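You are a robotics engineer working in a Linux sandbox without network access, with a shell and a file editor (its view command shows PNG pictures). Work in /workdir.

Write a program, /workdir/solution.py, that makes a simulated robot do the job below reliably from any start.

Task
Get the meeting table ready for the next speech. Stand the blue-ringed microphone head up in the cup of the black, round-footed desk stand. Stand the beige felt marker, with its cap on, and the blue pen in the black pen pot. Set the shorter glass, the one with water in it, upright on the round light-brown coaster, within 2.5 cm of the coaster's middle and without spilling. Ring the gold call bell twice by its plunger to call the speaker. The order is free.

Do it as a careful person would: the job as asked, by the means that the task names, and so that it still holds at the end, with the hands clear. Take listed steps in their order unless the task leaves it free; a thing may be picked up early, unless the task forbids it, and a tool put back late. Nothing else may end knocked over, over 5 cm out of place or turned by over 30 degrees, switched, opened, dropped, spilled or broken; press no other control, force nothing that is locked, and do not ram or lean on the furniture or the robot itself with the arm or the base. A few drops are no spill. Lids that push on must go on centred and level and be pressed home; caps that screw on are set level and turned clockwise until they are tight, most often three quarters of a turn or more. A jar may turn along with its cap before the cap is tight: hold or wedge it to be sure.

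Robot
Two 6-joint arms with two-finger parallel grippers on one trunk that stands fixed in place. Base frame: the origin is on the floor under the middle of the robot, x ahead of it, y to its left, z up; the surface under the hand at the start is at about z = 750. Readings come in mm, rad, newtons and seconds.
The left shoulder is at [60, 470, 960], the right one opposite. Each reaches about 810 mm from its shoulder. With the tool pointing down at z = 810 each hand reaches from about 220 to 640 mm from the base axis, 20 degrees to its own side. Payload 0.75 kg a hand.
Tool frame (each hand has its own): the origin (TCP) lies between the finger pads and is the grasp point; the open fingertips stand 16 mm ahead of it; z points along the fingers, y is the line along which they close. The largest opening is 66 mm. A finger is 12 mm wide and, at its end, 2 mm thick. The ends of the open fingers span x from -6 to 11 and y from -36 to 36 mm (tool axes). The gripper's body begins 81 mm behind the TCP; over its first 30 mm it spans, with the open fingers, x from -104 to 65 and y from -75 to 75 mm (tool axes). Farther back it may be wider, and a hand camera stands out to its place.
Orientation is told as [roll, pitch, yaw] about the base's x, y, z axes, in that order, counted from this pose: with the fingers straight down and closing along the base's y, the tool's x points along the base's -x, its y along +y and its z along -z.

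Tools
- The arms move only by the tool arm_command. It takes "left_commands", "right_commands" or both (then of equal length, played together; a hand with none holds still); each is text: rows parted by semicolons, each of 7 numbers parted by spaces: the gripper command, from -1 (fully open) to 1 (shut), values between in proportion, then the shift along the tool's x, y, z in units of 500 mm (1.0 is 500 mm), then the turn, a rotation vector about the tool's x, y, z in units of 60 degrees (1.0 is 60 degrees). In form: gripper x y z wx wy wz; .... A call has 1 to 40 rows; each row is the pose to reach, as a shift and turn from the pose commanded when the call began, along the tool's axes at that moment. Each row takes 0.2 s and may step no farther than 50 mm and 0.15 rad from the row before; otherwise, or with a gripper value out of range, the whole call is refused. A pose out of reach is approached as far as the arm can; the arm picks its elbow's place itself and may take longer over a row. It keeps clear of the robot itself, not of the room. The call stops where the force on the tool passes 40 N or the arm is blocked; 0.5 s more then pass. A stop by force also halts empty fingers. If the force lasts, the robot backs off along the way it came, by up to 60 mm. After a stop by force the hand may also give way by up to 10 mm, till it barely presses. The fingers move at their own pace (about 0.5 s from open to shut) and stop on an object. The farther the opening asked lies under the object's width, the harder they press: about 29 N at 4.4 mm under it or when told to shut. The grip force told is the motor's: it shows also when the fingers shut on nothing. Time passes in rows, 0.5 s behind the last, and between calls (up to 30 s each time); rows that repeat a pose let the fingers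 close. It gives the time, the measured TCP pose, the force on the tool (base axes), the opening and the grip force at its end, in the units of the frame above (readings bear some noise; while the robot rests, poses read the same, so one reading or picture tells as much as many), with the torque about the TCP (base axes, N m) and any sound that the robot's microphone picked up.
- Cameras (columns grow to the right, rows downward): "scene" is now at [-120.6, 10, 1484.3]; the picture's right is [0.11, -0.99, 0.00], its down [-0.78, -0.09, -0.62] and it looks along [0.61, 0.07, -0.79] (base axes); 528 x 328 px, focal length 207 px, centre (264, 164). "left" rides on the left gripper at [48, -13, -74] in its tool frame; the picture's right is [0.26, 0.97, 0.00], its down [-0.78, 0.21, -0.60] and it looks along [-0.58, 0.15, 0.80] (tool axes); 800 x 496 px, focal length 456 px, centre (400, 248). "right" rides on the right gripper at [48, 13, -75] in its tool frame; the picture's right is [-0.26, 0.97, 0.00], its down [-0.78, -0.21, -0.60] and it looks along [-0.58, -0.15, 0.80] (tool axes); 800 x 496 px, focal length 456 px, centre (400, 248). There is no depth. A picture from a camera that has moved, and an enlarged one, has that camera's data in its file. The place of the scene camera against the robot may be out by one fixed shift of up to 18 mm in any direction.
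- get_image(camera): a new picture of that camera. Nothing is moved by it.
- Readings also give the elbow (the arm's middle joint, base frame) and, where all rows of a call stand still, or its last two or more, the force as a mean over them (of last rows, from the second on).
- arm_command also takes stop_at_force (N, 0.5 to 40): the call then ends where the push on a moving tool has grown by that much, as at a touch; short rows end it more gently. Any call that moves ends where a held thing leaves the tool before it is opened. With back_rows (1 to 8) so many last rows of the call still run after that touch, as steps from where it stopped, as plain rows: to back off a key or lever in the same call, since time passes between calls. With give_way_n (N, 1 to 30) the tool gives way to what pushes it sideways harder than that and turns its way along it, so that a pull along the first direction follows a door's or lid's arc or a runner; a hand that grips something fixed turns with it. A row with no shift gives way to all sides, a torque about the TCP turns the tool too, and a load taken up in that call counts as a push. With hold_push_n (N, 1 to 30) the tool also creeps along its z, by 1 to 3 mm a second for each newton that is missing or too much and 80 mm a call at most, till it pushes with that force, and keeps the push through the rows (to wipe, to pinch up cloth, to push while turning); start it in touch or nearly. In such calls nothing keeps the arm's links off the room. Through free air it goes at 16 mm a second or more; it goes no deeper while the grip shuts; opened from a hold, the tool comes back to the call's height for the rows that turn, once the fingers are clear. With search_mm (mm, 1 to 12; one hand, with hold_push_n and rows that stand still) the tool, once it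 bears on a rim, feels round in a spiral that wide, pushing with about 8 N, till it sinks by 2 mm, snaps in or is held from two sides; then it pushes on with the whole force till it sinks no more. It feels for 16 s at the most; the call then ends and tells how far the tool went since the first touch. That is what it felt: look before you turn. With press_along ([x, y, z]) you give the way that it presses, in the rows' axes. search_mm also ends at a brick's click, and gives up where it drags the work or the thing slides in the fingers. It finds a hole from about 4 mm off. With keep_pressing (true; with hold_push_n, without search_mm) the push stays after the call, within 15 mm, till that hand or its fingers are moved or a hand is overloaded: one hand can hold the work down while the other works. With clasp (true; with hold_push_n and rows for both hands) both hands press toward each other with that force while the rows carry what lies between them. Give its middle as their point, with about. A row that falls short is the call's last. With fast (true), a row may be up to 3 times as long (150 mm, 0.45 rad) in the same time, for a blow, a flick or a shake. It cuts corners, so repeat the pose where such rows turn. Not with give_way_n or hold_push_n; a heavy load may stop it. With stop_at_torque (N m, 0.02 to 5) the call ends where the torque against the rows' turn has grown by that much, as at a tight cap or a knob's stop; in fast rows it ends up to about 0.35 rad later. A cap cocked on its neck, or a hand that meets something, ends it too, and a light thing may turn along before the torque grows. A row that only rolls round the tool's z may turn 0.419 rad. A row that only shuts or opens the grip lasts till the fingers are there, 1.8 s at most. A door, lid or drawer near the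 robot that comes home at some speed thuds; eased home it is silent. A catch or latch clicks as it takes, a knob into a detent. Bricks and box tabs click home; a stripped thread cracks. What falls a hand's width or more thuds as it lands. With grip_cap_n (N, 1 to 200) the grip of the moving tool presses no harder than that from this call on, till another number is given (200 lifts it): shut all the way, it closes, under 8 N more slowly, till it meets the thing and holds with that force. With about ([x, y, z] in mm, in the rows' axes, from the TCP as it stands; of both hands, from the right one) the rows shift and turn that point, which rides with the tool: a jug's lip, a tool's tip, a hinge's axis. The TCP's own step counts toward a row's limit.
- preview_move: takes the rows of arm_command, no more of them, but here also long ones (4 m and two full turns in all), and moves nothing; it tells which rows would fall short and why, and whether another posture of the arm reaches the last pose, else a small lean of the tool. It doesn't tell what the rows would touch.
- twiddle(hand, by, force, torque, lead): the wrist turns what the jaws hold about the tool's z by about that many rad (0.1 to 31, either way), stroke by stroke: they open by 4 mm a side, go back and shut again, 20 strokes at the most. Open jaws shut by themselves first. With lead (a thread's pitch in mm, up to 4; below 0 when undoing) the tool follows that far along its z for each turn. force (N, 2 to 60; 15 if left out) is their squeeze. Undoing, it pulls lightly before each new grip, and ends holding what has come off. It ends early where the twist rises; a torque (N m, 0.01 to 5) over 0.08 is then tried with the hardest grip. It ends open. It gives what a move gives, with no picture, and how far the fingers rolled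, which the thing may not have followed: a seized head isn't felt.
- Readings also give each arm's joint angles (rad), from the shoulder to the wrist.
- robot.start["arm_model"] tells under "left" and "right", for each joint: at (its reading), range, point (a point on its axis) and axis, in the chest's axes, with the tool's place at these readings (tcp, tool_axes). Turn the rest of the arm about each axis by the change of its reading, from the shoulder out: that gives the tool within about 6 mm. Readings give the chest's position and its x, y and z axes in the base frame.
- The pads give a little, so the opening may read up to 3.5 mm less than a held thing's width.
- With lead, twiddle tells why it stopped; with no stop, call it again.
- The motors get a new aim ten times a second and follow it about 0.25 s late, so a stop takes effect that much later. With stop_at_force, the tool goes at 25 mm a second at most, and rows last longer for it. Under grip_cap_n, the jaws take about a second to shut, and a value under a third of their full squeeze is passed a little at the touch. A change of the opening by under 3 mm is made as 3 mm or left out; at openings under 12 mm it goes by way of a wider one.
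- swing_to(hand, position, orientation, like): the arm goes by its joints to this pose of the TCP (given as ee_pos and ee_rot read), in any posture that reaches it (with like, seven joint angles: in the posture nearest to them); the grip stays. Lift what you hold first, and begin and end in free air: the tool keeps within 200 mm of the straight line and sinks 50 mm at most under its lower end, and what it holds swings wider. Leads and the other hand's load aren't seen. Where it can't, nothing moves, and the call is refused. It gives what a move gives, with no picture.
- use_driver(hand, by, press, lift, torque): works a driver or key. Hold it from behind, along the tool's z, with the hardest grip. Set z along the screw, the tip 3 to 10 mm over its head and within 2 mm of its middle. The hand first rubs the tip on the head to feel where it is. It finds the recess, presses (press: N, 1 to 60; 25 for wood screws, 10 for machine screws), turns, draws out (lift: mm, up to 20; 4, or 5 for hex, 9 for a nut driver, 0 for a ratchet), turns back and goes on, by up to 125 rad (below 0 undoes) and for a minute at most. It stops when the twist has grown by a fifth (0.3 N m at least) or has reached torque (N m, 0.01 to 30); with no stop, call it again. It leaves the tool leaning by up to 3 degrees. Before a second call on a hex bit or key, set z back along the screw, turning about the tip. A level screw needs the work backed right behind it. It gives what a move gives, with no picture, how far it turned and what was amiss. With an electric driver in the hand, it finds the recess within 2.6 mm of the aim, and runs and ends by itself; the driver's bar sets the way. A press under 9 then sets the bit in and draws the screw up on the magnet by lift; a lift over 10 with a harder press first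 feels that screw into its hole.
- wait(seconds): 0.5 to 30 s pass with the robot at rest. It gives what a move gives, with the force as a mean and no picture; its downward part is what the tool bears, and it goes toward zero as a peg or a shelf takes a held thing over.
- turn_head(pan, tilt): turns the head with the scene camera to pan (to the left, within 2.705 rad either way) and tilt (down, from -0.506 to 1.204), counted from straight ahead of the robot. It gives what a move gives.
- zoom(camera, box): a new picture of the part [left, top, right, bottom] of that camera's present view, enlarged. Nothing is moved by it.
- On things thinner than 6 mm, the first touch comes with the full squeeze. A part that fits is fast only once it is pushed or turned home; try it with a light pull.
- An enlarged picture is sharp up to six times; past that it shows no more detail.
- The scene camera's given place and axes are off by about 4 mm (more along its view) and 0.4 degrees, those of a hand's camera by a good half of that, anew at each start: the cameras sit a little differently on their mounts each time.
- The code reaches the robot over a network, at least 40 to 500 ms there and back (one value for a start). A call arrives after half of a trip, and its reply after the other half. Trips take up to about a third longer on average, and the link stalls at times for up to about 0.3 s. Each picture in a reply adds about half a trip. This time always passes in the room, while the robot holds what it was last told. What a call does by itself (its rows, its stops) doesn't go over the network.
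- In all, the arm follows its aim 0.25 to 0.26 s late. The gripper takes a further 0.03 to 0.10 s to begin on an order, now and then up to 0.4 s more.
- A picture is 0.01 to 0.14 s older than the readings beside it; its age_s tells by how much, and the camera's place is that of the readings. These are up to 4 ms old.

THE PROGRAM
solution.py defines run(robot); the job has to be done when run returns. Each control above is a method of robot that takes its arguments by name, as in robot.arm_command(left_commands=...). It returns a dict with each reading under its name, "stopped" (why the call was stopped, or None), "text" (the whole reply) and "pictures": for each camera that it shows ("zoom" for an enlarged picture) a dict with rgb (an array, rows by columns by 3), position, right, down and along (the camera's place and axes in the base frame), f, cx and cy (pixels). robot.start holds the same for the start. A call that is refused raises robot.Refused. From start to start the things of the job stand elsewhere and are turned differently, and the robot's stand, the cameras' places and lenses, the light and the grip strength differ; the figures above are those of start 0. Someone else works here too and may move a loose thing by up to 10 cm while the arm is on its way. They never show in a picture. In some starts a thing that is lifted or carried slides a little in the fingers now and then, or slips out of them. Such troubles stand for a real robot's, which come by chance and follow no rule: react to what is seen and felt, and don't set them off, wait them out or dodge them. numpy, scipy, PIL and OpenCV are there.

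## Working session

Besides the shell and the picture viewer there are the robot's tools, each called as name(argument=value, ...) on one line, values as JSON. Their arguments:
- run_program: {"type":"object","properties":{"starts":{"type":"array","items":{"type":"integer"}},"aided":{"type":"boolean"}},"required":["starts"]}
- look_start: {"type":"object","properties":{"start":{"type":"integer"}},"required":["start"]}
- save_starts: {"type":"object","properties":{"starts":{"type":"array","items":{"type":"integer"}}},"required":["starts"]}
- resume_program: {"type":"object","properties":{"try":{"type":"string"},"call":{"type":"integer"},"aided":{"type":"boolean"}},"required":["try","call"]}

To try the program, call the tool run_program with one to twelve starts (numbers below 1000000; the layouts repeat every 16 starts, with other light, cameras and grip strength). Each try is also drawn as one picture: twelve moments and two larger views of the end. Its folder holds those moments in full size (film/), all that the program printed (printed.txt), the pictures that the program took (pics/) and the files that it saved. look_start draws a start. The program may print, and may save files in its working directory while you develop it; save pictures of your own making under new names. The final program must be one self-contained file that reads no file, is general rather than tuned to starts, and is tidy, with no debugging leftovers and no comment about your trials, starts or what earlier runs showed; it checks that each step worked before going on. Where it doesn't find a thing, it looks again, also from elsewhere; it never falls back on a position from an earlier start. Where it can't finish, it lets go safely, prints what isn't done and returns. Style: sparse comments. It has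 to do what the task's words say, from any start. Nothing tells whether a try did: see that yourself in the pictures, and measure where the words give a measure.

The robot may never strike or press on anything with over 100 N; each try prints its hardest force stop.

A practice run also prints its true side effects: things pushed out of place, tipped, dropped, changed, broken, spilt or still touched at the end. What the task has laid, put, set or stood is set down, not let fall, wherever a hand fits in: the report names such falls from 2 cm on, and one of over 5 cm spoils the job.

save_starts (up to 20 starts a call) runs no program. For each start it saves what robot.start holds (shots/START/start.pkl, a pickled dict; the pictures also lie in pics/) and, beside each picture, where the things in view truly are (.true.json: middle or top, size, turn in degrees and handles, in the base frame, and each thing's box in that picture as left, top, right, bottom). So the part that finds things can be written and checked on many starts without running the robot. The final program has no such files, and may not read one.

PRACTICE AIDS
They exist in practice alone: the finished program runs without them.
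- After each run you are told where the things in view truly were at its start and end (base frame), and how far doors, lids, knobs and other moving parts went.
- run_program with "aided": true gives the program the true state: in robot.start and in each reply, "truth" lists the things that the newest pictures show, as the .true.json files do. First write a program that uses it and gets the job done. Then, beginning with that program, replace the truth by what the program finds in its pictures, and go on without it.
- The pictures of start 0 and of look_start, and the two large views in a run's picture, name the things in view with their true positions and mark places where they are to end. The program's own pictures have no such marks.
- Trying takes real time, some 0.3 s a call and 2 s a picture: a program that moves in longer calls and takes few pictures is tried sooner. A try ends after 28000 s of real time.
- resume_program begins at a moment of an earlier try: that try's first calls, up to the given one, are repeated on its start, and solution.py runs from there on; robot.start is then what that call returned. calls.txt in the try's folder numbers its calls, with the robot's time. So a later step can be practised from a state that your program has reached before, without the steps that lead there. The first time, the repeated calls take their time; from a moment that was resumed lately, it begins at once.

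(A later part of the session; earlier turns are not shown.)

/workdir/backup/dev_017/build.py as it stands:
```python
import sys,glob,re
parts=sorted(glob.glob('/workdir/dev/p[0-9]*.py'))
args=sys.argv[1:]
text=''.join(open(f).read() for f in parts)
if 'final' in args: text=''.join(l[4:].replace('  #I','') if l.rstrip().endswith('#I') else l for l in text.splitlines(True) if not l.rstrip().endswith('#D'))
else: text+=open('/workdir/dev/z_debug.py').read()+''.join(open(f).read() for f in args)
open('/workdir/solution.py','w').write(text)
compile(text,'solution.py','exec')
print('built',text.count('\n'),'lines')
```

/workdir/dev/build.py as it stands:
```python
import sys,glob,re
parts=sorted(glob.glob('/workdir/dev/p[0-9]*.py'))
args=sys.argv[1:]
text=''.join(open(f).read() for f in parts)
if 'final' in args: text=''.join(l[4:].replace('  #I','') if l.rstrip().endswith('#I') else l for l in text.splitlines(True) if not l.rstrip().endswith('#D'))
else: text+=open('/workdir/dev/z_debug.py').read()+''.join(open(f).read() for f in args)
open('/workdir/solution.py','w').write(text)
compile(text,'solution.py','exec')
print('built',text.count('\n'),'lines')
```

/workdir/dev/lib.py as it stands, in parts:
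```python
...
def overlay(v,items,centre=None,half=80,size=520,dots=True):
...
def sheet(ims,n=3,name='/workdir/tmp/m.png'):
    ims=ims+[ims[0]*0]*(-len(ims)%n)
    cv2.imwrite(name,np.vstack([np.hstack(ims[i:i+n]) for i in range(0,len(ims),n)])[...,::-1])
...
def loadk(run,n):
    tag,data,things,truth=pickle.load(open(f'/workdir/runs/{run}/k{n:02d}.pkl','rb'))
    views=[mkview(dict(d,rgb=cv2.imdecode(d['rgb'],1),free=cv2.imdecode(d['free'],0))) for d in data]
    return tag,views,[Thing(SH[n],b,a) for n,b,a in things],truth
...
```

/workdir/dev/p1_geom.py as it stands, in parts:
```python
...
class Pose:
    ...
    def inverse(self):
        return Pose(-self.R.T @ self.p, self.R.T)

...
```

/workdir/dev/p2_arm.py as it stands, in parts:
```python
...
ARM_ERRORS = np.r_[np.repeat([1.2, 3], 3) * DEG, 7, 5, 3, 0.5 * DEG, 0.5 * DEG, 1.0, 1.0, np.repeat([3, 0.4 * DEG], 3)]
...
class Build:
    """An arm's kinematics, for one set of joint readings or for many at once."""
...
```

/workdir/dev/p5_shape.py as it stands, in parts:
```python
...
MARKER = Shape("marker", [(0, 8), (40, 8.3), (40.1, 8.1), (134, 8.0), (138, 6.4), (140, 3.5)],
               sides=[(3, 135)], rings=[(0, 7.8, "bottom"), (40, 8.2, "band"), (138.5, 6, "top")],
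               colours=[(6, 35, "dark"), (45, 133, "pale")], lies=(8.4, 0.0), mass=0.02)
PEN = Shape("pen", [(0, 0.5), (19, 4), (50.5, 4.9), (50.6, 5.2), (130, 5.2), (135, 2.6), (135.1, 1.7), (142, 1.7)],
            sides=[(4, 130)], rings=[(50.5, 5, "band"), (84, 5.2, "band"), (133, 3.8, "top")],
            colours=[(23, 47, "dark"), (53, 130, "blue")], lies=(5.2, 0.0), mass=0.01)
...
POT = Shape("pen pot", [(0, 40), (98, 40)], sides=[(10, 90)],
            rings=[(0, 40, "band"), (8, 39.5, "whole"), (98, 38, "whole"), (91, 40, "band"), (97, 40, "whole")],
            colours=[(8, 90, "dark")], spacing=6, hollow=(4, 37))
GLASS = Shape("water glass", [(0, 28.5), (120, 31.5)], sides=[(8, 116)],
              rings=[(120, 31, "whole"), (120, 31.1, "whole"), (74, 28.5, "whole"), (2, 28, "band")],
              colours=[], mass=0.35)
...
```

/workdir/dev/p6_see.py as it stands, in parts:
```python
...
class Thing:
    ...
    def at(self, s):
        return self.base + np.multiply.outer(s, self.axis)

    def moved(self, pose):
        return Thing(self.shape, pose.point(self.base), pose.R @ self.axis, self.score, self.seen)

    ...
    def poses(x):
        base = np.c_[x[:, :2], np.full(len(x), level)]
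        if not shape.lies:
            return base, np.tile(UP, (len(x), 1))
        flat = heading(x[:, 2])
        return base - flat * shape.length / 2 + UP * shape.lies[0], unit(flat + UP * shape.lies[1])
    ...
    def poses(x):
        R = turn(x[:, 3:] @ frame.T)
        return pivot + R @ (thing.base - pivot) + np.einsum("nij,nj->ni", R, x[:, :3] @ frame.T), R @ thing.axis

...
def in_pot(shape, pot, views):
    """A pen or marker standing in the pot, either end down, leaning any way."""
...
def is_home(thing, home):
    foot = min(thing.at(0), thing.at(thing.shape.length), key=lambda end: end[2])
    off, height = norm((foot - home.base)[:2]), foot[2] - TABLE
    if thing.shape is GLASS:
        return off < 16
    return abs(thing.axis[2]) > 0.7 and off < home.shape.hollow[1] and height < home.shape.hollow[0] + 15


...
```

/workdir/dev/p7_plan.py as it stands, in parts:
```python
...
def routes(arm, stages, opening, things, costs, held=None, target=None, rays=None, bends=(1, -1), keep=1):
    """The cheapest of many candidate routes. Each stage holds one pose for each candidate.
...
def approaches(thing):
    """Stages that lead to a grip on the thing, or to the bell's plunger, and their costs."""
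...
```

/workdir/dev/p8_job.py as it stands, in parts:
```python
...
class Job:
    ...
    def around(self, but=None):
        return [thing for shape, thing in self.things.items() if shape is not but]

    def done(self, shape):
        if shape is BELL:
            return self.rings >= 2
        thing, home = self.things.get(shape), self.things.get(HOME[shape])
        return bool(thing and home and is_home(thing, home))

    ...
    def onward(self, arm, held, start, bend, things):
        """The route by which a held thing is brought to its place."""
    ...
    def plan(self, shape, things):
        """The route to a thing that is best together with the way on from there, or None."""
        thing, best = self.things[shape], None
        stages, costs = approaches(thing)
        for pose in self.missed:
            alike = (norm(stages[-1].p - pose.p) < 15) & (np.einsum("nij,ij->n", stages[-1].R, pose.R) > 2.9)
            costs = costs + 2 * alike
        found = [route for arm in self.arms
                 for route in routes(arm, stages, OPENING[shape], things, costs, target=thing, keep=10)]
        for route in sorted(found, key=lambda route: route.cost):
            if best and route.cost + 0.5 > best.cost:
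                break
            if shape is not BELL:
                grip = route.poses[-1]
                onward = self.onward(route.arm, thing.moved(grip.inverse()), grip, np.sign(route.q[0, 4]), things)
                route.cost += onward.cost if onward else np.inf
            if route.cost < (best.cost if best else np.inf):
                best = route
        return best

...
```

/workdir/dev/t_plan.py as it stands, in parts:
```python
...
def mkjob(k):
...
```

```bash
cd /workdir && pkill -f t_order; cat tmp/o1.txt tmp/o2.txt | tail -n +5 | cut -c1-120 | head -20; cat > dev/t_state.py <<'EOF'
__name__='x'
exec(open('dev/t_plan.py').read())
import re
def state(run,k):
    job=mkjob(2)
    line=[l for l in open(f'runs/{run}/out.txt') if 'calibrated' in l][0]
    x=np.array(re.findall(r'\[([^\]]*)\]',line)[1].split(),float)
    for arm,e in zip(job.arms,x[6:].reshape(2,-1)): arm.true=Build(arm.side,e*ARM_ERRORS)
    job.things={t.shape:t for t in loadk(run,k)[2]}
    return job
EOF
cat > tmp/t1.py <<'EOF'
exec(open('dev/t_state.py').read())
job=state('022_start34',11)
for t in job.around(): print(t.shape.name,t.base,t.axis)
thing=job.things[MARKER]
for but in ([],[PEN],[PEN,POT],[GLASS]):
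    things=[t for t in job.around(MARKER) if t.shape not in but]
    stages,costs=approaches(thing)
    f=routes(job.arms[0],stages,36,things,costs,target=thing,keep=400)
    print([b.name for b in but],len(f))
    for r in f[:6]:
        g=r.poses[-1];o=job.onward(r.arm,thing.moved(g.inverse()),g,1,things)
        print('   ',round(r.cost,1),g.p,g.R[:,2],'x',g.R[:,0],np.degrees(r.q[-1]).round(),o and round(o.cost,1))
EOF
python tmp/t1.py
```

```text
1 pen    first d= 75 cost  5.4 stance   0 | second  3.0  3.6  2.9  2.8  2.9  2.8  4.1  4.8  4.0  4.1 54s
1 marker first d=124 cost  1.9 stance 300 | second  6.9  6.5  6.6  6.6  9.8  7.6  7.6  7.7  7.6  7.8 60s
8 pen    first d=188 cost  2.5 stance   0 | second  3.0  3.6  2.9  2.8  2.9  2.8  4.1  4.8  4.0  4.1 66s
8 marker first d=124 cost  1.9 stance 300 | second  4.2  3.8  3.8  3.6  7.1  5.0  4.8  4.9  4.8  5.1 68s
9 pen    first d=172 cost  4.4 stance 300 | second  3.0  3.6  2.9  2.8  2.9  2.8  4.1  4.8  4.0  4.1 70s
9 marker first d=124 cost  1.9 stance 300 | second  5.5  5.1  5.2  6.0  7.8  7.1  6.6  6.8  6.6  7.1 103s
10 pen    first d= 71 cost  2.2 stance 270 | second  3.0  3.6  2.9  2.8  2.9  2.8  4.1  4.8  4.0  4.1 59s
10 marker first d=124 cost  1.9 stance 300 | second  3.7  3.4  3.4  3.8  6.7  4.6  4.5  4.8  4.5  4.8 43s
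11 pen    first d= 97 cost  5.0 stance 300 | second  3.0  3.8  3.2  2.9  2.7  2.7  4.1  5.0  4.1  4.1 46s
11 marker first d=124 cost  1.8 stance  90 | second  6.1  5.7  5.8  6.6  9.1  7.5  7.2  7.4  7.2  7.6 73s
pen pot [436.53  77.02 750.  ] [0. 0. 1.]
desk stand [ 545.3  -230.51  750.  ] [0. 0. 1.]
coaster [318.86 104.46 750.  ] [0. 0. 1.]
bell [ 646.15 -101.81  750.  ] [0. 0. 1.]
water glass [348.56 -24.09 750.  ] [0. 0. 1.]
microphone [ 217.82 -260.84  763.2 ] [0.99 0.12 0.05]
marker [432.06 178.6  758.4 ] [0.99 0.16 0.  ]
pen [424.32 116.55 894.58] [ 0.04 -0.21 -0.98]
[] 105
    1.5 [540.89 197.76 768.01] [ 0.02 -0.1  -0.99] x [ 0.99  0.16 -0.  ] [  26.   52.   63.    9.   63. -142.] None
    1.6 [545.82 198.58 768.01] [ 0.02 -0.1  -0.99] x [-0.99 -0.16  0.  ] [26. 53. 61.  9. 64. 37.] 8.1
    1.8 [540.65 199.16 769.83] [ 0.03 -0.21 -0.98] x [ 0.99  0.16 -0.  ] [  24.   50.   68.   15.   57. -148.] None
    1.8 [541.05 196.77 766.  ] [-0. -0. -1.] x [ 0.99  0.16 -0.  ] [  28.   55.   57.    3.   69. -138.] None
    1.9 [545.59 199.98 769.83] [ 0.03 -0.21 -0.98] x [-0.99 -0.16  0.  ] [24. 51. 67. 15. 58. 32.] 8.0
    2.0 [461.74 186.01 769.83] [ 0.03 -0.21 -0.98] x [-0.99 -0.16 -0.  ] [30. 39. 90. 17. 46. 35.] None
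['pen'] 121
    1.5 [540.89 197.76 768.01] [ 0.02 -0.1  -0.99] x [ 0.99  0.16 -0.  ] [  26.   52.   63.    9.   63. -142.] None
    1.6 [545.82 198.58 768.01] [ 0.02 -0.1  -0.99] x [-0.99 -0.16  0.  ] [26. 53. 61.  9. 64. 37.] 2.7
    1.8 [540.65 199.16 769.83] [ 0.03 -0.21 -0.98] x [ 0.99  0.16 -0.  ] [  24.   50.   68.   15.   57. -148.] None
    1.8 [541.05 196.77 766.  ] [-0. -0. -1.] x [ 0.99  0.16 -0.  ] [  28.   55.   57.    3.   69. -138.] None
    1.9 [545.59 199.98 769.83] [ 0.03 -0.21 -0.98] x [-0.99 -0.16  0.  ] [24. 51. 67. 15. 58. 32.] 2.4
    2.0 [461.74 186.01 769.83] [ 0.03 -0.21 -0.98] x [-0.99 -0.16 -0.  ] [30. 39. 90. 17. 46. 35.] None
['pen', 'pen pot'] 262
    0.0 [457.06 182.77 767.99] [ 0.49  0.08 -0.87] x [-0.85 -0.14 -0.5 ] [ 44.  37. 101. -44.  35.  96.] 0.0
    0.0 [452.79 182.06 765.49] [ 0.49  0.08 -0.87] x [0.85 0.14 0.5 ] [ 44.  37. 101. -45.  35. -82.] 0.0
    0.0 [456.14 182.62 767.88] [ 0.57  0.09 -0.82] x [-0.81 -0.13 -0.57] [ 46.  37. 103. -56.  35. 109.] 0.0
    0.0 [453.52 182.18 765.86] [ 0.42  0.07 -0.91] x [0.89 0.15 0.42] [ 43.  37.  99. -34.  36. -95.] 0.1
    0.0 [457.99 182.93 767.98] [ 0.42  0.07 -0.91] x [-0.89 -0.15 -0.42] [ 42.  37.  98. -33.  36.  84.] 0.1
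    0.1 [458.91 183.08 767.83] [ 0.34  0.06 -0.94] x [-0.93 -0.15 -0.34] [ 40.  38.  95. -23.  39.  74.] 0.1
['water glass'] 105
    1.5 [540.89 197.76 768.01] [ 0.02 -0.1  -0.99] x [ 0.99  0.16 -0.  ] [  26.   52.   63.    9.   63. -142.] None
    1.6 [545.82 198.58 768.01] [ 0.02 -0.1  -0.99] x [-0.99 -0.16  0.  ] [26. 53. 61.  9. 64. 37.] 8.1
    1.8 [540.65 199.16 769.83] [ 0.03 -0.21 -0.98] x [ 0.99  0.16 -0.  ] [  24.   50.   68.   15.   57. -148.] None
    1.8 [541.05 196.77 766.  ] [-0. -0. -1.] x [ 0.99  0.16 -0.  ] [  28.   55.   57.    3.   69. -138.] None
    1.9 [545.59 199.98 769.83] [ 0.03 -0.21 -0.98] x [-0.99 -0.16  0.  ] [24. 51. 67. 15. 58. 32.] 8.0
    2.0 [461.74 186.01 769.83] [ 0.03 -0.21 -0.98] x [-0.99 -0.16 -0.  ] [30. 39. 90. 17. 46. 35.] None
```

```bash
cd /workdir && python - <<'EOF'
def sub(f,*pairs):
    s=open(f).read()
    for a,b in pairs:
        assert s.count(a)==1,(f,a,s.count(a))
        s=s.replace(a,b)
    open(f,'w').write(s)
sub('dev/p8_job.py',
('''target=thing, keep=10)]
        for route in sorted(found, key=lambda route: route.cost):
            if best and route.cost + 0.5 > best.cost:
''','''target=thing, keep=60)]
        for rank, route in enumerate(sorted(found, key=lambda route: route.cost)):
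            if best and (route.cost + 0.5 > best.cost or rank > 15):
'''))
EOF
cat > tmp/t1.py <<'EOF'
exec(open('dev/t_state.py').read())
for run,k in (('022_start34',11),('017_start18',11),('022_start66',11),('022_start50',4)):
    job=state(run,k);print(run,loadk(run,k)[0],job.things[PEN].base,job.things[PEN].axis)
    for sh in (MARKER,PEN):
        if job.done(sh): continue
        t0=time.time();r=job.plan(sh,job.around(sh))
        if not r: print(sh.name,'none');continue
        g=r.poses[-1];o=job.onward(r.arm,job.things[sh].moved(g.inverse()),g,1,job.around(sh))
        print('   ',sh.name,round(r.cost,1),g.p,g.R[:,2],round(o.cost,1),o.index//36,o.poses[2].R[:,2],'%.0fs'%(time.time()-t0))
EOF
python tmp/t1.py; cat > tmp/t2.py <<'EOF'
exec(open('dev/lib.py').read())
for run,ks in (('022_start66',(10,11,13,19,20,25,34)),('022_start34',(10,11))):
  for k in ks:
    tag,views,things,_=loadk(run,k);pot=[t for t in loadk(run,11)[2] if t.shape is POT][0]
    t=in_pot(PEN,pot,views);print(run,k,tag,t.at(70)-pot.base,t.axis,round(t.score,2),is_home(t,pot))
EOF
python tmp/t2.py;  python -c "
exec(open('dev/lib.py').read())
ims=[]
for k in (10,11,34):
    tag,views,things,_=loadk('022_start66',k);pot=[t for t in loadk('022_start66',11)[2] if t.shape is POT][0]
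    t=in_pot(PEN,pot,views)
    for v in views: ims+=[overlay(v,[(PEN,t.base,t.axis)],centre=pot.at(80),half=100,size=400,dots=d) for d in (0,1)]
sheet(ims,4)"
```

```text
022_start34 survey [424.32 116.55 894.58] [ 0.04 -0.21 -0.98]
    marker 5.3 [546.61 200.2  770.03] [-0.05 -0.22 -0.97] 3.0 10 [ 0.33 -0.92 -0.22] 22s
017_start18 survey [479.41  93.88 887.23] [-0.38 -0.03 -0.93]
    marker 6.5 [452.49 188.39 770.03] [ 0.12 -0.19 -0.97] 4.3 10 [-0.51 -0.85 -0.16] 20s
022_start66 survey [467.58 102.9  755.73] [-0.51  0.01  0.86]
    marker 4.5 [543.68 203.56 770.03] [-0.05 -0.22 -0.97] 2.3 10 [-0.35 -0.92 -0.18] 21s
    pen 11.5 [407.26 104.24 856.52] [-0.69 -0.38 -0.61] 1.9 10 [ 0.15 -0.94 -0.3 ] 6s
022_start50 survey [ 548.95 -134.94  755.2 ] [0.01 1.   0.  ]
    marker 4.2 [542.99 203.06 770.03] [-0.05 -0.22 -0.97] 1.9 0 [ 0.33 -0.94 -0.13] 23s
    pen 5.2 [ 543.9  -107.36  771.31] [ 0.31  0.17 -0.94] 2.4 2 [-0.19  0.94 -0.28] 16s
022_start66 10 placed [-8.87 24.6  75.88] [ 0.04 -0.22 -0.97] 0.15 True
022_start66 11 survey [-2.37 27.46 73.94] [ 0.31 -0.09 -0.95] 0.27 True
022_start66 13 survey [-2.5  27.35 73.95] [ 0.31 -0.09 -0.95] 0.27 True
022_start66 19 placed [-15.63  20.77  76.09] [ 0.12 -0.18 -0.98] 0.24 True
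022_start66 20 survey [-1.66 26.94 73.51] [ 0.33 -0.06 -0.94] 0.24 True
022_start66 25 survey [-11.98  22.37  75.47] [ 0.21 -0.14 -0.97] 0.23 True
022_start66 34 survey [-4.65 25.68 73.81] [ 0.32 -0.07 -0.95] 0.24 True
022_start34 10 placed [-9.62 25.09 76.14] [ 0.04 -0.21 -0.98] 0.16 True
022_start34 11 survey [-3.89 27.2  74.51] [ 0.28 -0.1  -0.96] 0.25 True
```

View /workdir/tmp/m.png

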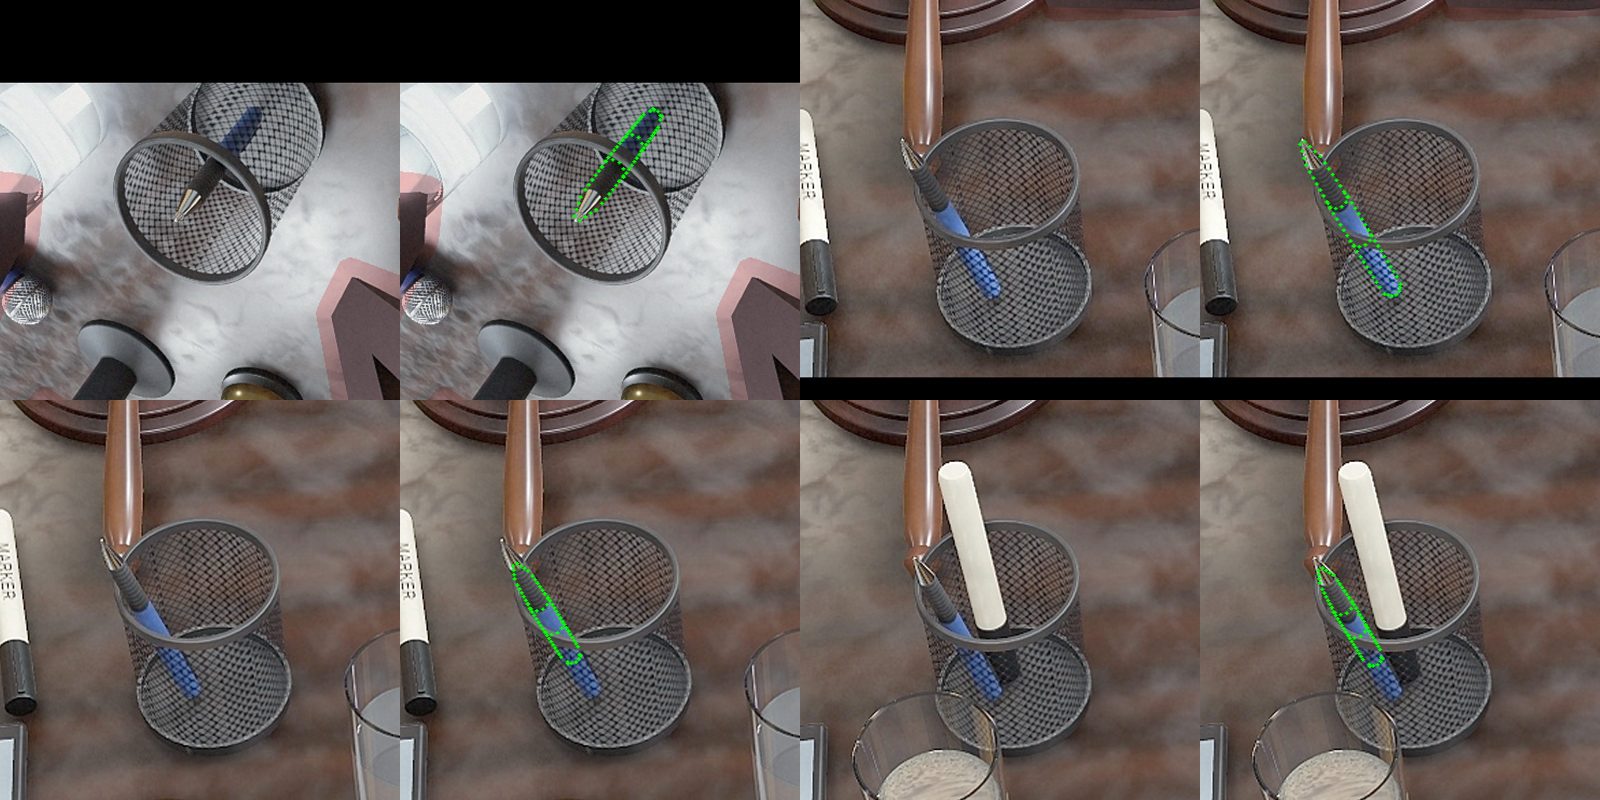

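```bash
cd /workdir && python dev/build.py
```

```text
built 1799 lines
```

run_program(starts=[82,98,114,33,36,38,40,41,42,43,44,45])

```text
start 82: the program ran to its end; ended at 690 s after 362 calls; force stops 0; side effects: none; picture: runs/024_start82/film.png
truly, at the start (base frame, mm): blue-ringed microphone middle [349.0, -246.0, 770.0], turned 91.0 degrees; cup of the desk stand top [550.0, -230.0, 770.0], turned 0.0 degrees; felt marker middle [511.0, 193.0, 758.0], turned -79.0 degrees; pen pot top [440.0, 78.0, 754.0], turned -97.0 degrees; pen middle [555.0, -66.0, 755.0], turned -89.0 degrees; water glass middle [351.0, -24.0, 810.0], turned 23.0 degrees; coaster middle [321.0, 105.0, 753.0], turned -178.0 degrees; bell plunger middle [650.0, -100.0, 809.0], slid to -0.0 (shut 0.0, open 6.0); blue microphone switch middle [347.0, -257.0, 789.0], slid to -0.0 (shut 0.0, open 10.0); blue microphone's battery cap middle [240.0, -260.0, 764.0], turned 91.0 degrees; pen pot middle [440.0, 78.0, 799.0], turned -97.0 degrees; mobile phone middle [355.0, 208.0, 755.0], turned 3.0 degrees; phone stopwatch key middle [416.0, 211.0, 761.0], slid to -0.0 (shut 0.0, open 1.0); microphone desk stand middle [550.0, -230.0, 797.0], turned 0.0 degrees; marker cap middle [454.0, 183.0, 760.0], turned -79.0 degrees; call bell middle [650.0, -100.0, 773.0], turned 0.0 degrees
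truly, at the end (base frame, mm): blue-ringed microphone middle [552.0, -229.0, 898.0], turned 131.0 degrees; cup of the desk stand top [550.0, -230.0, 770.0], turned 0.0 degrees; felt marker middle [451.0, 54.0, 832.0], turned 158.0 degrees; pen middle [433.0, 102.0, 824.0], turned 89.0 degrees; water glass middle [319.0, 99.0, 816.0], turned 74.0 degrees; coaster middle [321.0, 102.0, 753.0], turned -178.0 degrees; mobile phone middle [355.0, 208.0, 755.0], turned 3.0 degrees; agenda middle [420.0, -750.0, 750.0], its own corners [[322.0, -833.0, 751.0], [531.0, -815.0, 750.0], [518.0, -667.0, 750.0], [309.0, -685.0, 750.0]], 100% lying open
truly, parts that move: bell plunger slides from 0 (shut) to 6 (open) mm: -0 at the start, -0 to 6 on the way, -0 at the end; blue microphone switch slides from 0 (shut) to 10 (open) mm: -0 at the start, -0 to -0 on the way, -0 at the end; phone stopwatch key slides from 0 (shut) to 1 (open) mm: -0 at the start, -0 to -0 on the way, -0 at the end
marker: the left arm was stopped in row 8 (left hand): the held thing left the tool; the commanded pose is now the measured one
The table is ready.

start 98: the program ran to its end; ended at 522 s after 333 calls; force stops 0; side effects: none; picture: runs/024_start98/film.png
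truly, at the start (base frame, mm): blue-ringed microphone middle [349.0, -246.0, 770.0], turned 91.0 degrees; cup of the desk stand top [550.0, -230.0, 770.0], turned 0.0 degrees; felt marker middle [511.0, 193.0, 758.0], turned -79.0 degrees; pen pot top [440.0, 78.0, 754.0], turned -97.0 degrees; pen middle [555.0, -66.0, 755.0], turned -89.0 degrees; water glass middle [351.0, -24.0, 810.0], turned 23.0 degrees; coaster middle [321.0, 105.0, 753.0], turned -178.0 degrees; bell plunger middle [650.0, -100.0, 809.0], slid to -0.0 (shut 0.0, open 6.0); pen pot middle [440.0, 78.0, 799.0], turned -97.0 degrees; marker cap middle [454.0, 183.0, 760.0], turned -79.0 degrees; phone stopwatch key middle [416.0, 211.0, 761.0], slid to -0.0 (shut 0.0, open 1.0); mobile phone middle [355.0, 208.0, 755.0], turned 3.0 degrees; blue microphone switch middle [347.0, -257.0, 789.0], slid to -0.0 (shut 0.0, open 10.0); blue microphone's battery cap middle [240.0, -260.0, 764.0], turned 91.0 degrees; microphone desk stand middle [550.0, -230.0, 797.0], turned 0.0 degrees; wooden gavel middle [646.0, 130.0, 786.0], turned 0.0 degrees
truly, at the end (base frame, mm): blue-ringed microphone middle [550.0, -229.0, 898.0], turned 126.0 degrees; cup of the desk stand top [550.0, -230.0, 770.0], turned 0.0 degrees; felt marker middle [448.0, 62.0, 832.0], turned 136.0 degrees; pen pot top [440.0, 78.0, 754.0], turned -97.0 degrees; pen middle [433.0, 102.0, 824.0], turned 101.0 degrees; water glass middle [319.0, 100.0, 816.0], turned 73.0 degrees; coaster middle [321.0, 105.0, 753.0], turned -178.0 degrees; mobile phone middle [355.0, 208.0, 755.0], turned 3.0 degrees; agenda middle [420.0, -750.0, 750.0], its own corners [[322.0, -833.0, 751.0], [531.0, -815.0, 750.0], [518.0, -667.0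, 750.0], [309.0, -685.0, 750.0]], 100% lying open
truly, parts that move: bell plunger slides from 0 (shut) to 6 (open) mm: -0 at the start, -0 to 6 on the way, -0 at the end; phone stopwatch key slides from 0 (shut) to 1 (open) mm: -0 at the start, -0 to -0 on the way, -0 at the end; blue microphone switch slides from 0 (shut) to 10 (open) mm: -0 at the start, -0 to -0 on the way, -0 at the end; speech length dial turns from 0 (shut) to 180 (open) degrees: 0 at the start, 0 to 0 on the way, 0 at the end
The table is ready.

start 114: the program ran to its end; ended at 512 s after 330 calls; force stops 0; side effects: none; picture: runs/024_start114/film.png
truly, at the start (base frame, mm): blue-ringed microphone middle [349.0, -246.0, 770.0], turned 91.0 degrees; cup of the desk stand top [550.0, -230.0, 770.0], turned 0.0 degrees; felt marker middle [511.0, 193.0, 758.0], turned -79.0 degrees; pen pot top [440.0, 78.0, 754.0], turned -97.0 degrees; pen middle [555.0, -66.0, 755.0], turned -89.0 degrees; water glass middle [351.0, -24.0, 810.0], turned 23.0 degrees; coaster middle [321.0, 105.0, 753.0], turned -178.0 degrees; bell plunger middle [650.0, -100.0, 809.0], slid to -0.0 (shut 0.0, open 6.0); pen pot middle [440.0, 78.0, 799.0], turned -97.0 degrees; mobile phone middle [355.0, 208.0, 755.0], turned 3.0 degrees; phone stopwatch key middle [416.0, 211.0, 761.0], slid to -0.0 (shut 0.0, open 1.0); marker cap middle [454.0, 183.0, 760.0], turned -79.0 degrees; blue microphone switch middle [347.0, -257.0, 789.0], slid to -0.0 (shut 0.0, open 10.0); blue microphone's battery cap middle [240.0, -260.0, 764.0], turned 91.0 degrees; wooden gavel middle [646.0, 130.0, 786.0], turned 0.0 degrees; call bell middle [650.0, -100.0, 773.0], turned 0.0 degrees
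truly, at the end (base frame, mm): blue-ringed microphone middle [551.0, -230.0, 898.0], turned 126.0 degrees; cup of the desk stand top [550.0, -230.0, 770.0], turned 0.0 degrees; felt marker middle [462.0, 65.0, 832.0], turned 146.0 degrees; pen pot top [440.0, 78.0, 754.0], turned -97.0 degrees; pen middle [432.0, 103.0, 824.0], turned 100.0 degrees; water glass middle [320.0, 103.0, 816.0], turned 73.0 degrees; coaster middle [321.0, 105.0, 753.0], turned -178.0 degrees; mobile phone middle [355.0, 208.0, 755.0], turned 3.0 degrees; agenda middle [420.0, -750.0, 750.0], its own corners [[322.0, -833.0, 751.0], [531.0, -815.0, 750.0], [518.0, -667.0, 750.0], [309.0, -685.0, 750.0]], 100% lying open
truly, parts that move: bell plunger slides from 0 (shut) to 6 (open) mm: -0 at the start, -0 to 4.9 on the way, -0 at the end; phone stopwatch key slides from 0 (shut) to 1 (open) mm: -0 at the start, -0 to -0 on the way, -0 at the end; blue microphone switch slides from 0 (shut) to 10 (open) mm: -0 at the start, -0 to -0 on the way, -0 at the end; speech length dial turns from 0 (shut) to 180 (open) degrees: 0 at the start, 0 to 0 on the way, 0 at the end
The table is ready.

start 33: the program ran to its end; ended at 630 s after 335 calls; force stops 0; side effects: none; picture: runs/024_start33/film.png
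truly, at the start (base frame, mm): blue-ringed microphone middle [349.0, -246.0, 770.0], turned 91.0 degrees; cup of the desk stand top [550.0, -230.0, 770.0], turned 0.0 degrees; felt marker middle [511.0, 193.0, 758.0], turned -79.0 degrees; pen pot top [530.0, 70.0, 754.0], turned 0.0 degrees; pen middle [528.0, -53.0, 755.0], turned 122.0 degrees; water glass middle [355.0, -117.0, 810.0], turned -134.0 degrees; coaster middle [338.0, 5.0, 753.0], turned 81.0 degrees; bell plunger middle [650.0, -100.0, 809.0], slid to -0.0 (shut 0.0, open 6.0); blue microphone switch middle [347.0, -257.0, 789.0], slid to -0.0 (shut 0.0, open 10.0); blue microphone's battery cap middle [240.0, -260.0, 764.0], turned 91.0 degrees; pen pot middle [530.0, 70.0, 799.0], turned 0.0 degrees; microphone desk stand middle [550.0, -230.0, 797.0], turned 0.0 degrees; mobile phone middle [355.0, 208.0, 755.0], turned 3.0 degrees; phone stopwatch key middle [416.0, 211.0, 761.0], slid to -0.0 (shut 0.0, open 1.0); marker cap middle [454.0, 183.0, 760.0], turned -79.0 degrees; call bell middle [650.0, -100.0, 773.0], turned 0.0 degrees
truly, at the end (base frame, mm): blue-ringed microphone middle [549.0, -230.0, 898.0], turned 117.0 degrees; cup of the desk stand top [550.0, -230.0, 770.0], turned 0.0 degrees; felt marker middle [548.0, 59.0, 816.0], turned 87.0 degrees; pen middle [542.0, 94.0, 824.0], turned -124.0 degrees; water glass middle [339.0, 9.0, 816.0], turned -134.0 degrees; coaster middle [338.0, 5.0, 753.0], turned 81.0 degrees; mobile phone middle [355.0, 208.0, 755.0], turned 3.0 degrees; agenda middle [420.0, -750.0, 750.0], its own corners [[322.0, -833.0, 751.0], [531.0, -815.0, 750.0], [518.0, -667.0, 750.0], [309.0, -685.0, 750.0]], 100% lying open; microphone desk stand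 middle [550.0, -230.0, 798.0], turned 0.0 degrees
truly, parts that move: bell plunger slides from 0 (shut) to 6 (open) mm: -0 at the start, -0 to -0 on the way, -0 at the end; blue microphone switch slides from 0 (shut) to 10 (open) mm: -0 at the start, -0 to -0 on the way, -0 at the end; phone stopwatch key slides from 0 (shut) to 1 (open) mm: -0 at the start, -0 to -0 on the way, -0 at the end; speech length dial turns from 0 (shut) to 180 (open) degrees: 0 at the start, 0 to 0 on the way, 0 at the end
The table is ready.

start 36: the program ran to its end; ended at 672 s after 430 calls; force stops 0; side effects: none; picture: runs/024_start36/film.png
truly, at the start (base frame, mm): blue-ringed microphone middle [349.0, -246.0, 770.0], turned 91.0 degrees; cup of the desk stand top [550.0, -230.0, 770.0], turned 0.0 degrees; felt marker middle [511.0, 193.0, 758.0], turned -79.0 degrees; pen pot top [530.0, 70.0, 754.0], turned 0.0 degrees; pen middle [516.0, -90.0, 755.0], turned -138.0 degrees; water glass middle [391.0, -94.0, 810.0], turned 42.0 degrees; coaster middle [420.0, 66.0, 753.0], turned -3.0 degrees; bell plunger middle [650.0, -100.0, 809.0], slid to -0.0 (shut 0.0, open 6.0); blue microphone switch middle [347.0, -257.0, 789.0], slid to -0.0 (shut 0.0, open 10.0); blue microphone's battery cap middle [240.0, -260.0, 764.0], turned 91.0 degrees; mobile phone middle [355.0, 208.0, 755.0], turned 3.0 degrees; phone stopwatch key middle [416.0, 211.0, 761.0], slid to -0.0 (shut 0.0, open 1.0); marker cap middle [454.0, 183.0, 760.0], turned -79.0 degrees; pen pot middle [530.0, 70.0, 799.0], turned 0.0 degrees; microphone desk stand middle [550.0, -230.0, 797.0], turned 0.0 degrees
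truly, at the end (base frame, mm): blue-ringed microphone middle [552.0, -230.0, 898.0], turned 123.0 degrees; cup of the desk stand top [550.0, -230.0, 770.0], turned 0.0 degrees; felt marker middle [554.0, 71.0, 817.0], turned 106.0 degrees; water glass middle [419.0, 67.0, 816.0], turned 65.0 degrees; coaster middle [420.0, 66.0, 753.0], turned -3.0 degrees; mobile phone middle [355.0, 208.0, 755.0], turned 3.0 degrees; agenda middle [420.0, -750.0, 750.0], its own corners [[322.0, -833.0, 751.0], [531.0, -815.0, 750.0], [518.0, -667.0, 750.0], [309.0, -685.0, 750.0]], 100% lying open
truly, parts that move: bell plunger slides from 0 (shut) to 6 (open) mm: -0 at the start, -0 to 6 on the way, -0 at the end; blue microphone switch slides from 0 (shut) to 10 (open) mm: -0 at the start, -0 to -0 on the way, -0 at the end; phone stopwatch key slides from 0 (shut) to 1 (open) mm: -0 at the start, -0 to -0 on the way, -0 at the end
pen: the right arm was stopped (right hand): the held thing left the tool; the commanded pose is now the measured one
microphone: the microphone did not go in
The table is ready.

start 38: the program ran to its end; ended at 550 s after 322 calls; force stops 0; side effects: none; picture: runs/024_start38/film.png
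truly, at the start (base frame, mm): blue-ringed microphone middle [399.0, -296.0, 770.0], turned 91.0 degrees; cup of the desk stand top [600.0, -280.0, 770.0], turned 0.0 degrees; felt marker middle [561.0, 143.0, 758.0], turned -79.0 degrees; pen pot top [580.0, 20.0, 754.0], turned 0.0 degrees; pen middle [595.0, -70.0, 755.0], turned -180.0 degrees; water glass middle [355.0, -100.0, 810.0], turned -2.0 degrees; coaster middle [439.0, 20.0, 753.0], turned -105.0 degrees; bell plunger middle [700.0, -150.0, 809.0], slid to -0.0 (shut 0.0, open 6.0); mobile phone middle [405.0, 158.0, 755.0], turned 3.0 degrees; blue microphone switch middle [397.0, -307.0, 789.0], slid to -0.0 (shut 0.0, open 10.0); phone stopwatch key middle [466.0, 161.0, 761.0], slid to -0.0 (shut 0.0, open 1.0); marker cap middle [504.0, 133.0, 760.0], turned -79.0 degrees; blue microphone's battery cap middle [290.0, -310.0, 764.0], turned 91.0 degrees; pen pot middle [580.0, 20.0, 799.0], turned 0.0 degrees; microphone desk stand middle [600.0, -280.0, 797.0], turned 0.0 degrees
truly, at the end (base frame, mm): blue-ringed microphone middle [602.0, -280.0, 898.0], turned 107.0 degrees; cup of the desk stand top [600.0, -280.0, 770.0], turned 0.0 degrees; felt marker middle [582.0, 40.0, 816.0], turned 86.0 degrees; pen middle [569.0, -1.0, 823.0], turned -124.0 degrees; water glass middle [440.0, 18.0, 816.0], turned -2.0 degrees; coaster middle [439.0, 20.0, 753.0], turned -105.0 degrees; bell plunger middle [700.0, -150.0, 809.0], slid to -0.0 (shut 0.0, open 6.0); mobile phone middle [405.0, 158.0, 755.0], turned 3.0 degrees
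truly, parts that move: bell plunger slides from 0 (shut) to 6 (open) mm: -0 at the start, -0 to 6 on the way, -0 at the end; blue microphone switch slides from 0 (shut) to 10 (open) mm: -0 at the start, -0 to -0 on the way, -0 at the end; phone stopwatch key slides from 0 (shut) to 1 (open) mm: -0 at the start, -0 to -0 on the way, -0 at the end
The table is ready.

start 40: the program ran to its end; ended at 691 s after 367 calls; force stops 0; side effects: none; picture: runs/024_start40/film.png
truly, at the start (base frame, mm): blue-ringed microphone middle [349.0, -246.0, 770.0], turned 91.0 degrees; cup of the desk stand top [550.0, -230.0, 770.0], turned 0.0 degrees; felt marker middle [511.0, 193.0, 758.0], turned -79.0 degrees; pen pot top [530.0, 70.0, 754.0], turned 0.0 degrees; pen middle [520.0, -122.0, 755.0], turned -171.0 degrees; water glass middle [334.0, -125.0, 810.0], turned -92.0 degrees; coaster middle [361.0, 54.0, 753.0], turned -58.0 degrees; bell plunger middle [650.0, -100.0, 809.0], slid to -0.0 (shut 0.0, open 6.0); blue microphone switch middle [347.0, -257.0, 789.0], slid to -0.0 (shut 0.0, open 10.0); mobile phone middle [355.0, 208.0, 755.0], turned 3.0 degrees; phone stopwatch key middle [416.0, 211.0, 761.0], slid to -0.0 (shut 0.0, open 1.0); marker cap middle [454.0, 183.0, 760.0], turned -79.0 degrees; blue microphone's battery cap middle [240.0, -260.0, 764.0], turned 91.0 degrees; pen pot middle [530.0, 70.0, 799.0], turned 0.0 degrees; microphone desk stand middle [550.0, -230.0, 797.0], turned 0.0 degrees
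truly, at the end (base frame, mm): blue-ringed microphone middle [551.0, -230.0, 898.0], turned 127.0 degrees; cup of the desk stand top [550.0, -230.0, 770.0], turned 0.0 degrees; felt marker middle [510.0, 67.0, 816.0], turned 67.0 degrees; pen middle [535.0, 62.0, 813.0], turned -98.0 degrees; water glass middle [360.0, 55.0, 816.0], turned -92.0 degrees; coaster middle [361.0, 54.0, 753.0], turned -58.0 degrees; mobile phone middle [355.0, 208.0, 755.0], turned 3.0 degrees; agenda middle [420.0, -750.0, 750.0], its own corners [[322.0, -833.0, 751.0], [531.0, -815.0, 750.0], [518.0, -667.0, 750.0], [309.0, -685.0, 750.0]], 100% lying open
truly, parts that move: bell plunger slides from 0 (shut) to 6 (open) mm: -0 at the start, -0 to 6 on the way, -0 at the end; blue microphone switch slides from 0 (shut) to 10 (open) mm: -0 at the start, -0 to -0 on the way, -0 at the end; phone stopwatch key slides from 0 (shut) to 1 (open) mm: -0 at the start, -0 to -0 on the way, -0 at the end
marker: the pen is not where it was
The table is ready.

start 41: the program ran to its end; ended at 558 s after 329 calls; force stops 0; side effects: none; picture: runs/024_start41/film.png
truly, at the start (base frame, mm): blue-ringed microphone middle [349.0, -246.0, 770.0], turned 91.0 degrees; cup of the desk stand top [550.0, -230.0, 770.0], turned 0.0 degrees; felt marker middle [511.0, 193.0, 758.0], turned -79.0 degrees; pen pot top [530.0, 70.0, 754.0], turned 0.0 degrees; pen middle [459.0, -88.0, 755.0], turned -17.0 degrees; water glass middle [313.0, -85.0, 810.0], turned -47.0 degrees; coaster middle [330.0, 52.0, 753.0], turned 144.0 degrees; bell plunger middle [650.0, -100.0, 809.0], slid to -0.0 (shut 0.0, open 6.0); blue microphone switch middle [347.0, -257.0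, 789.0], slid to -0.0 (shut 0.0, open 10.0); blue microphone's battery cap middle [240.0, -260.0, 764.0], turned 91.0 degrees; mobile phone middle [355.0, 208.0, 755.0], turned 3.0 degrees; phone stopwatch key middle [416.0, 211.0, 761.0], slid to -0.0 (shut 0.0, open 1.0); marker cap middle [454.0, 183.0, 760.0], turned -79.0 degrees; pen pot middle [530.0, 70.0, 799.0], turned 0.0 degrees; microphone desk stand middle [550.0, -230.0, 797.0], turned 0.0 degrees
truly, at the end (base frame, mm): blue-ringed microphone middle [552.0, -230.0, 898.0], turned 126.0 degrees; cup of the desk stand top [550.0, -230.0, 770.0], turned 0.0 degrees; felt marker middle [520.0, 88.0, 816.0], turned 109.0 degrees; pen middle [542.0, 49.0, 823.0], turned 109.0 degrees; water glass middle [331.0, 49.0, 816.0], turned -47.0 degrees; coaster middle [330.0, 52.0, 753.0], turned 144.0 degrees; bell plunger middle [650.0, -100.0, 809.0], slid to -0.0 (shut 0.0, open 6.0); mobile phone middle [355.0, 208.0, 755.0], turned 3.0 degrees; marker cap middle [512.0, 100.0, 872.0], turned 109.0 degrees; agenda middle [420.0, -750.0, 750.0], its own corners [[322.0, -833.0, 751.0], [531.0, -815.0, 750.0], [518.0, -667.0, 750.0], [309.0, -685.0, 750.0]], 100% lying open; microphone desk stand middle [550.0, -230.0, 798.0], turned 0.0 degrees
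truly, parts that move: bell plunger slides from 0 (shut) to 6 (open) mm: -0 at the start, -0 to 6 on the way, -0 at the end; blue microphone switch slides from 0 (shut) to 10 (open) mm: -0 at the start, -0 to -0 on the way, -0 at the end; phone stopwatch key slides from 0 (shut) to 1 (open) mm: -0 at the start, -0 to -0 on the way, -0 at the end
The table is ready.

start 42: the program ran to its end; ended at 547 s after 327 calls; force stops 0; side effects: none; picture: runs/024_start42/film.png
truly, at the start (base frame, mm): blue-ringed microphone middle [349.0, -246.0, 770.0], turned 91.0 degrees; cup of the desk stand top [550.0, -230.0, 770.0], turned 0.0 degrees; felt marker middle [511.0, 193.0, 758.0], turned -79.0 degrees; pen pot top [530.0, 70.0, 754.0], turned 0.0 degrees; pen middle [501.0, -66.0, 755.0], turned -116.0 degrees; water glass middle [342.0, -108.0, 810.0], turned 125.0 degrees; coaster middle [329.0, 50.0, 753.0], turned -144.0 degrees; bell plunger middle [650.0, -100.0, 809.0], slid to -0.0 (shut 0.0, open 6.0); mobile phone middle [355.0, 208.0, 755.0], turned 3.0 degrees; phone stopwatch key middle [416.0, 211.0, 761.0], slid to -0.0 (shut 0.0, open 1.0); marker cap middle [454.0, 183.0, 760.0], turned -79.0 degrees; pen pot middle [530.0, 70.0, 799.0], turned 0.0 degrees; blue microphone switch middle [347.0, -257.0, 789.0], slid to -0.0 (shut 0.0, open 10.0); blue microphone's battery cap middle [240.0, -260.0, 764.0], turned 91.0 degrees; microphone desk stand middle [550.0, -230.0, 797.0], turned 0.0 degrees; call bell middle [650.0, -100.0, 773.0], turned 0.0 degrees
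truly, at the end (base frame, mm): blue-ringed microphone middle [552.0, -230.0, 898.0], turned 116.0 degrees; cup of the desk stand top [550.0, -230.0, 770.0], turned 0.0 degrees; felt marker middle [521.0, 88.0, 816.0], turned 109.0 degrees; pen middle [531.0, 44.0, 823.0], turned -96.0 degrees; water glass middle [332.0, 53.0, 816.0], turned 122.0 degrees; coaster middle [329.0, 50.0, 753.0], turned -144.0 degrees; mobile phone middle [355.0, 208.0, 755.0], turned 3.0 degrees; agenda middle [420.0, -750.0, 750.0], its own corners [[322.0, -833.0, 751.0], [531.0, -815.0, 750.0], [518.0, -667.0, 750.0], [309.0, -685.0, 750.0]], 100% lying open; marker cap middle [521.0, 89.0, 874.0], turned 109.0 degrees
truly, parts that move: bell plunger slides from 0 (shut) to 6 (open) mm: -0 at the start, -0 to 5.3 on the way, -0 at the end; phone stopwatch key slides from 0 (shut) to 1 (open) mm: -0 at the start, -0 to -0 on the way, -0 at the end; blue microphone switch slides from 0 (shut) to 10 (open) mm: -0 at the start, -0 to -0 on the way, -0 at the end
The table is ready.

start 43: the program ran to its end; ended at 514 s after 339 calls; force stops 0; side effects: none; picture: runs/024_start43/film.png
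truly, at the start (base frame, mm): blue-ringed microphone middle [349.0, -296.0, 770.0], turned 91.0 degrees; cup of the desk stand top [550.0, -280.0, 770.0], turned 0.0 degrees; felt marker middle [511.0, 143.0, 758.0], turned -79.0 degrees; pen pot top [530.0, 20.0, 754.0], turned 0.0 degrees; pen middle [564.0, -134.0, 755.0], turned -102.0 degrees; water glass middle [311.0, -84.0, 810.0], turned -16.0 degrees; coaster middle [344.0, 35.0, 753.0], turned 158.0 degrees; bell plunger middle [650.0, -150.0, 809.0], slid to -0.0 (shut 0.0, open 6.0); blue microphone switch middle [347.0, -307.0, 789.0], slid to -0.0 (shut 0.0, open 10.0); mobile phone middle [355.0, 158.0, 755.0], turned 3.0 degrees; blue microphone's battery cap middle [240.0, -310.0, 764.0], turned 91.0 degrees; phone stopwatch key middle [416.0, 161.0, 761.0], slid to -0.0 (shut 0.0, open 1.0); marker cap middle [454.0, 133.0, 760.0], turned -79.0 degrees; pen pot middle [530.0, 20.0, 799.0], turned 0.0 degrees; microphone desk stand middle [550.0, -280.0, 797.0], turned 0.0 degrees; call bell middle [650.0, -150.0, 773.0], turned 0.0 degrees
truly, at the end (base frame, mm): blue-ringed microphone middle [552.0, -280.0, 898.0], turned 117.0 degrees; cup of the desk stand top [550.0, -280.0, 770.0], turned 0.0 degrees; felt marker middle [532.0, 38.0, 816.0], turned 78.0 degrees; pen middle [554.0, 7.0, 823.0], turned -33.0 degrees; water glass middle [345.0, 34.0, 816.0], turned -16.0 degrees; coaster middle [344.0, 34.0, 753.0], turned 158.0 degrees; bell plunger middle [650.0, -150.0, 809.0], slid to -0.0 (shut 0.0, open 6.0); mobile phone middle [355.0, 158.0, 755.0], turned 3.0 degrees; microphone desk stand middle [550.0, -280.0, 798.0], turned 0.0 degrees
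truly, parts that move: bell plunger slides from 0 (shut) to 6 (open) mm: -0 at the start, -0 to 6 on the way, -0 at the end; blue microphone switch slides from 0 (shut) to 10 (open) mm: -0 at the start, -0 to -0 on the way, -0 at the end; phone stopwatch key slides from 0 (shut) to 1 (open) mm: -0 at the start, -0 to -0 on the way, -0 at the end; speech length dial turns from 0 (shut) to 180 (open) degrees: 0 at the start, 0 to 0 on the way, 0 at the end
The table is ready.

start 44: the program ran to its end; ended at 578 s after 328 calls; force stops 0; side effects: none; picture: runs/024_start44/film.png
truly, at the start (base frame, mm): blue-ringed microphone middle [349.0, -246.0, 770.0], turned 91.0 degrees; cup of the desk stand top [550.0, -230.0, 770.0], turned 0.0 degrees; felt marker middle [511.0, 193.0, 758.0], turned -79.0 degrees; pen pot top [530.0, 70.0, 754.0], turned 0.0 degrees; pen middle [531.0, -98.0, 755.0], turned -138.0 degrees; water glass middle [340.0, -66.0, 810.0], turned 162.0 degrees; coaster middle [415.0, 61.0, 753.0], turned 92.0 degrees; bell plunger middle [650.0, -100.0, 809.0], slid to -0.0 (shut 0.0, open 6.0); microphone desk stand middle [550.0, -230.0, 797.0], turned 0.0 degrees; blue microphone's battery cap middle [240.0, -260.0, 764.0], turned 91.0 degrees; mobile phone middle [355.0, 208.0, 755.0], turned 3.0 degrees; phone stopwatch key middle [416.0, 211.0, 761.0], slid to -0.0 (shut 0.0, open 1.0); marker cap middle [454.0, 183.0, 760.0], turned -79.0 degrees; pen pot middle [530.0, 70.0, 799.0], turned 0.0 degrees; call bell middle [650.0, -100.0, 773.0], turned 0.0 degrees
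truly, at the end (base frame, mm): blue-ringed microphone middle [552.0, -230.0, 898.0], turned 116.0 degrees; cup of the desk stand top [550.0, -230.0, 770.0], turned 0.0 degrees; pen middle [553.0, 56.0, 823.0], turned -35.0 degrees; water glass middle [418.0, 62.0, 816.0], turned 151.0 degrees; coaster middle [415.0, 61.0, 753.0], turned 92.0 degrees; mobile phone middle [355.0, 208.0, 755.0], turned 3.0 degrees; marker cap middle [511.0, 100.0, 873.0], turned 109.0 degrees; agenda middle [420.0, -750.0, 750.0], its own corners [[322.0, -833.0, 751.0], [531.0, -815.0, 750.0], [518.0, -667.0, 750.0], [309.0, -685.0, 750.0]], 100% lying open
truly, parts that move: bell plunger slides from 0 (shut) to 6 (open) mm: -0 at the start, -0 to 6 on the way, -0 at the end; phone stopwatch key slides from 0 (shut) to 1 (open) mm: -0 at the start, -0 to -0 on the way, -0 at the end; blue microphone switch slides from 0 (shut) to 10 (open) mm: -0 at the start, -0 to -0 on the way, -0 at the end
The table is ready.

start 45: the program ran to its end; ended at 530 s after 341 calls; force stops 0; side effects: none; picture: runs/024_start45/film.png
truly, at the start (base frame, mm): blue-ringed microphone middle [349.0, -246.0, 770.0], turned 91.0 degrees; cup of the desk stand top [550.0, -230.0, 770.0], turned 0.0 degrees; felt marker middle [511.0, 193.0, 758.0], turned -79.0 degrees; pen pot top [530.0, 70.0, 754.0], turned 0.0 degrees; pen middle [508.0, -10.0, 755.0], turned -3.0 degrees; water glass middle [422.0, -150.0, 810.0], turned -1.0 degrees; coaster middle [361.0, 16.0, 753.0], turned -172.0 degrees; bell plunger middle [650.0, -100.0, 809.0], slid to -0.0 (shut 0.0, open 6.0); pen pot middle [530.0, 70.0, 799.0], turned 0.0 degrees; mobile phone middle [355.0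, 208.0, 755.0], turned 3.0 degrees; marker cap middle [454.0, 183.0, 760.0], turned -79.0 degrees; phone stopwatch key middle [416.0, 211.0, 761.0], slid to -0.0 (shut 0.0, open 1.0); blue microphone's battery cap middle [240.0, -260.0, 764.0], turned 91.0 degrees; microphone desk stand middle [550.0, -230.0, 797.0], turned 0.0 degrees; call bell middle [650.0, -100.0, 773.0], turned 0.0 degrees; wooden gavel middle [646.0, 130.0, 786.0], turned 0.0 degrees
truly, at the end (base frame, mm): blue-ringed microphone middle [551.0, -229.0, 898.0], turned 80.0 degrees; cup of the desk stand top [550.0, -230.0, 770.0], turned 0.0 degrees; felt marker middle [519.0, 89.0, 816.0], turned 108.0 degrees; pen middle [545.0, 47.0, 824.0], turned 102.0 degrees; water glass middle [362.0, 18.0, 816.0], turned -1.0 degrees; coaster middle [361.0, 16.0, 753.0], turned -172.0 degrees; mobile phone middle [355.0, 208.0, 755.0], turned 3.0 degrees; marker cap middle [511.0, 99.0, 873.0], turned 108.0 degrees; agenda middle [420.0, -750.0, 750.0], its own corners [[322.0, -833.0, 751.0], [531.0, -815.0, 750.0], [518.0, -667.0, 750.0], [309.0, -685.0, 750.0]], 100% lying open
truly, parts that move: bell plunger slides from 0 (shut) to 6 (open) mm: -0 at the start, -0 to 6 on the way, -0 at the end; phone stopwatch key slides from 0 (shut) to 1 (open) mm: -0 at the start, -0 to -0 on the way, -0 at the end; blue microphone switch slides from 0 (shut) to 10 (open) mm: -0 at the start, -0 to -0 on the way, -0 at the end; speech length dial turns from 0 (shut) to 180 (open) degrees: 0 at the start, 0 to 0 on the way, 0 at the end
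The table is ready.
```

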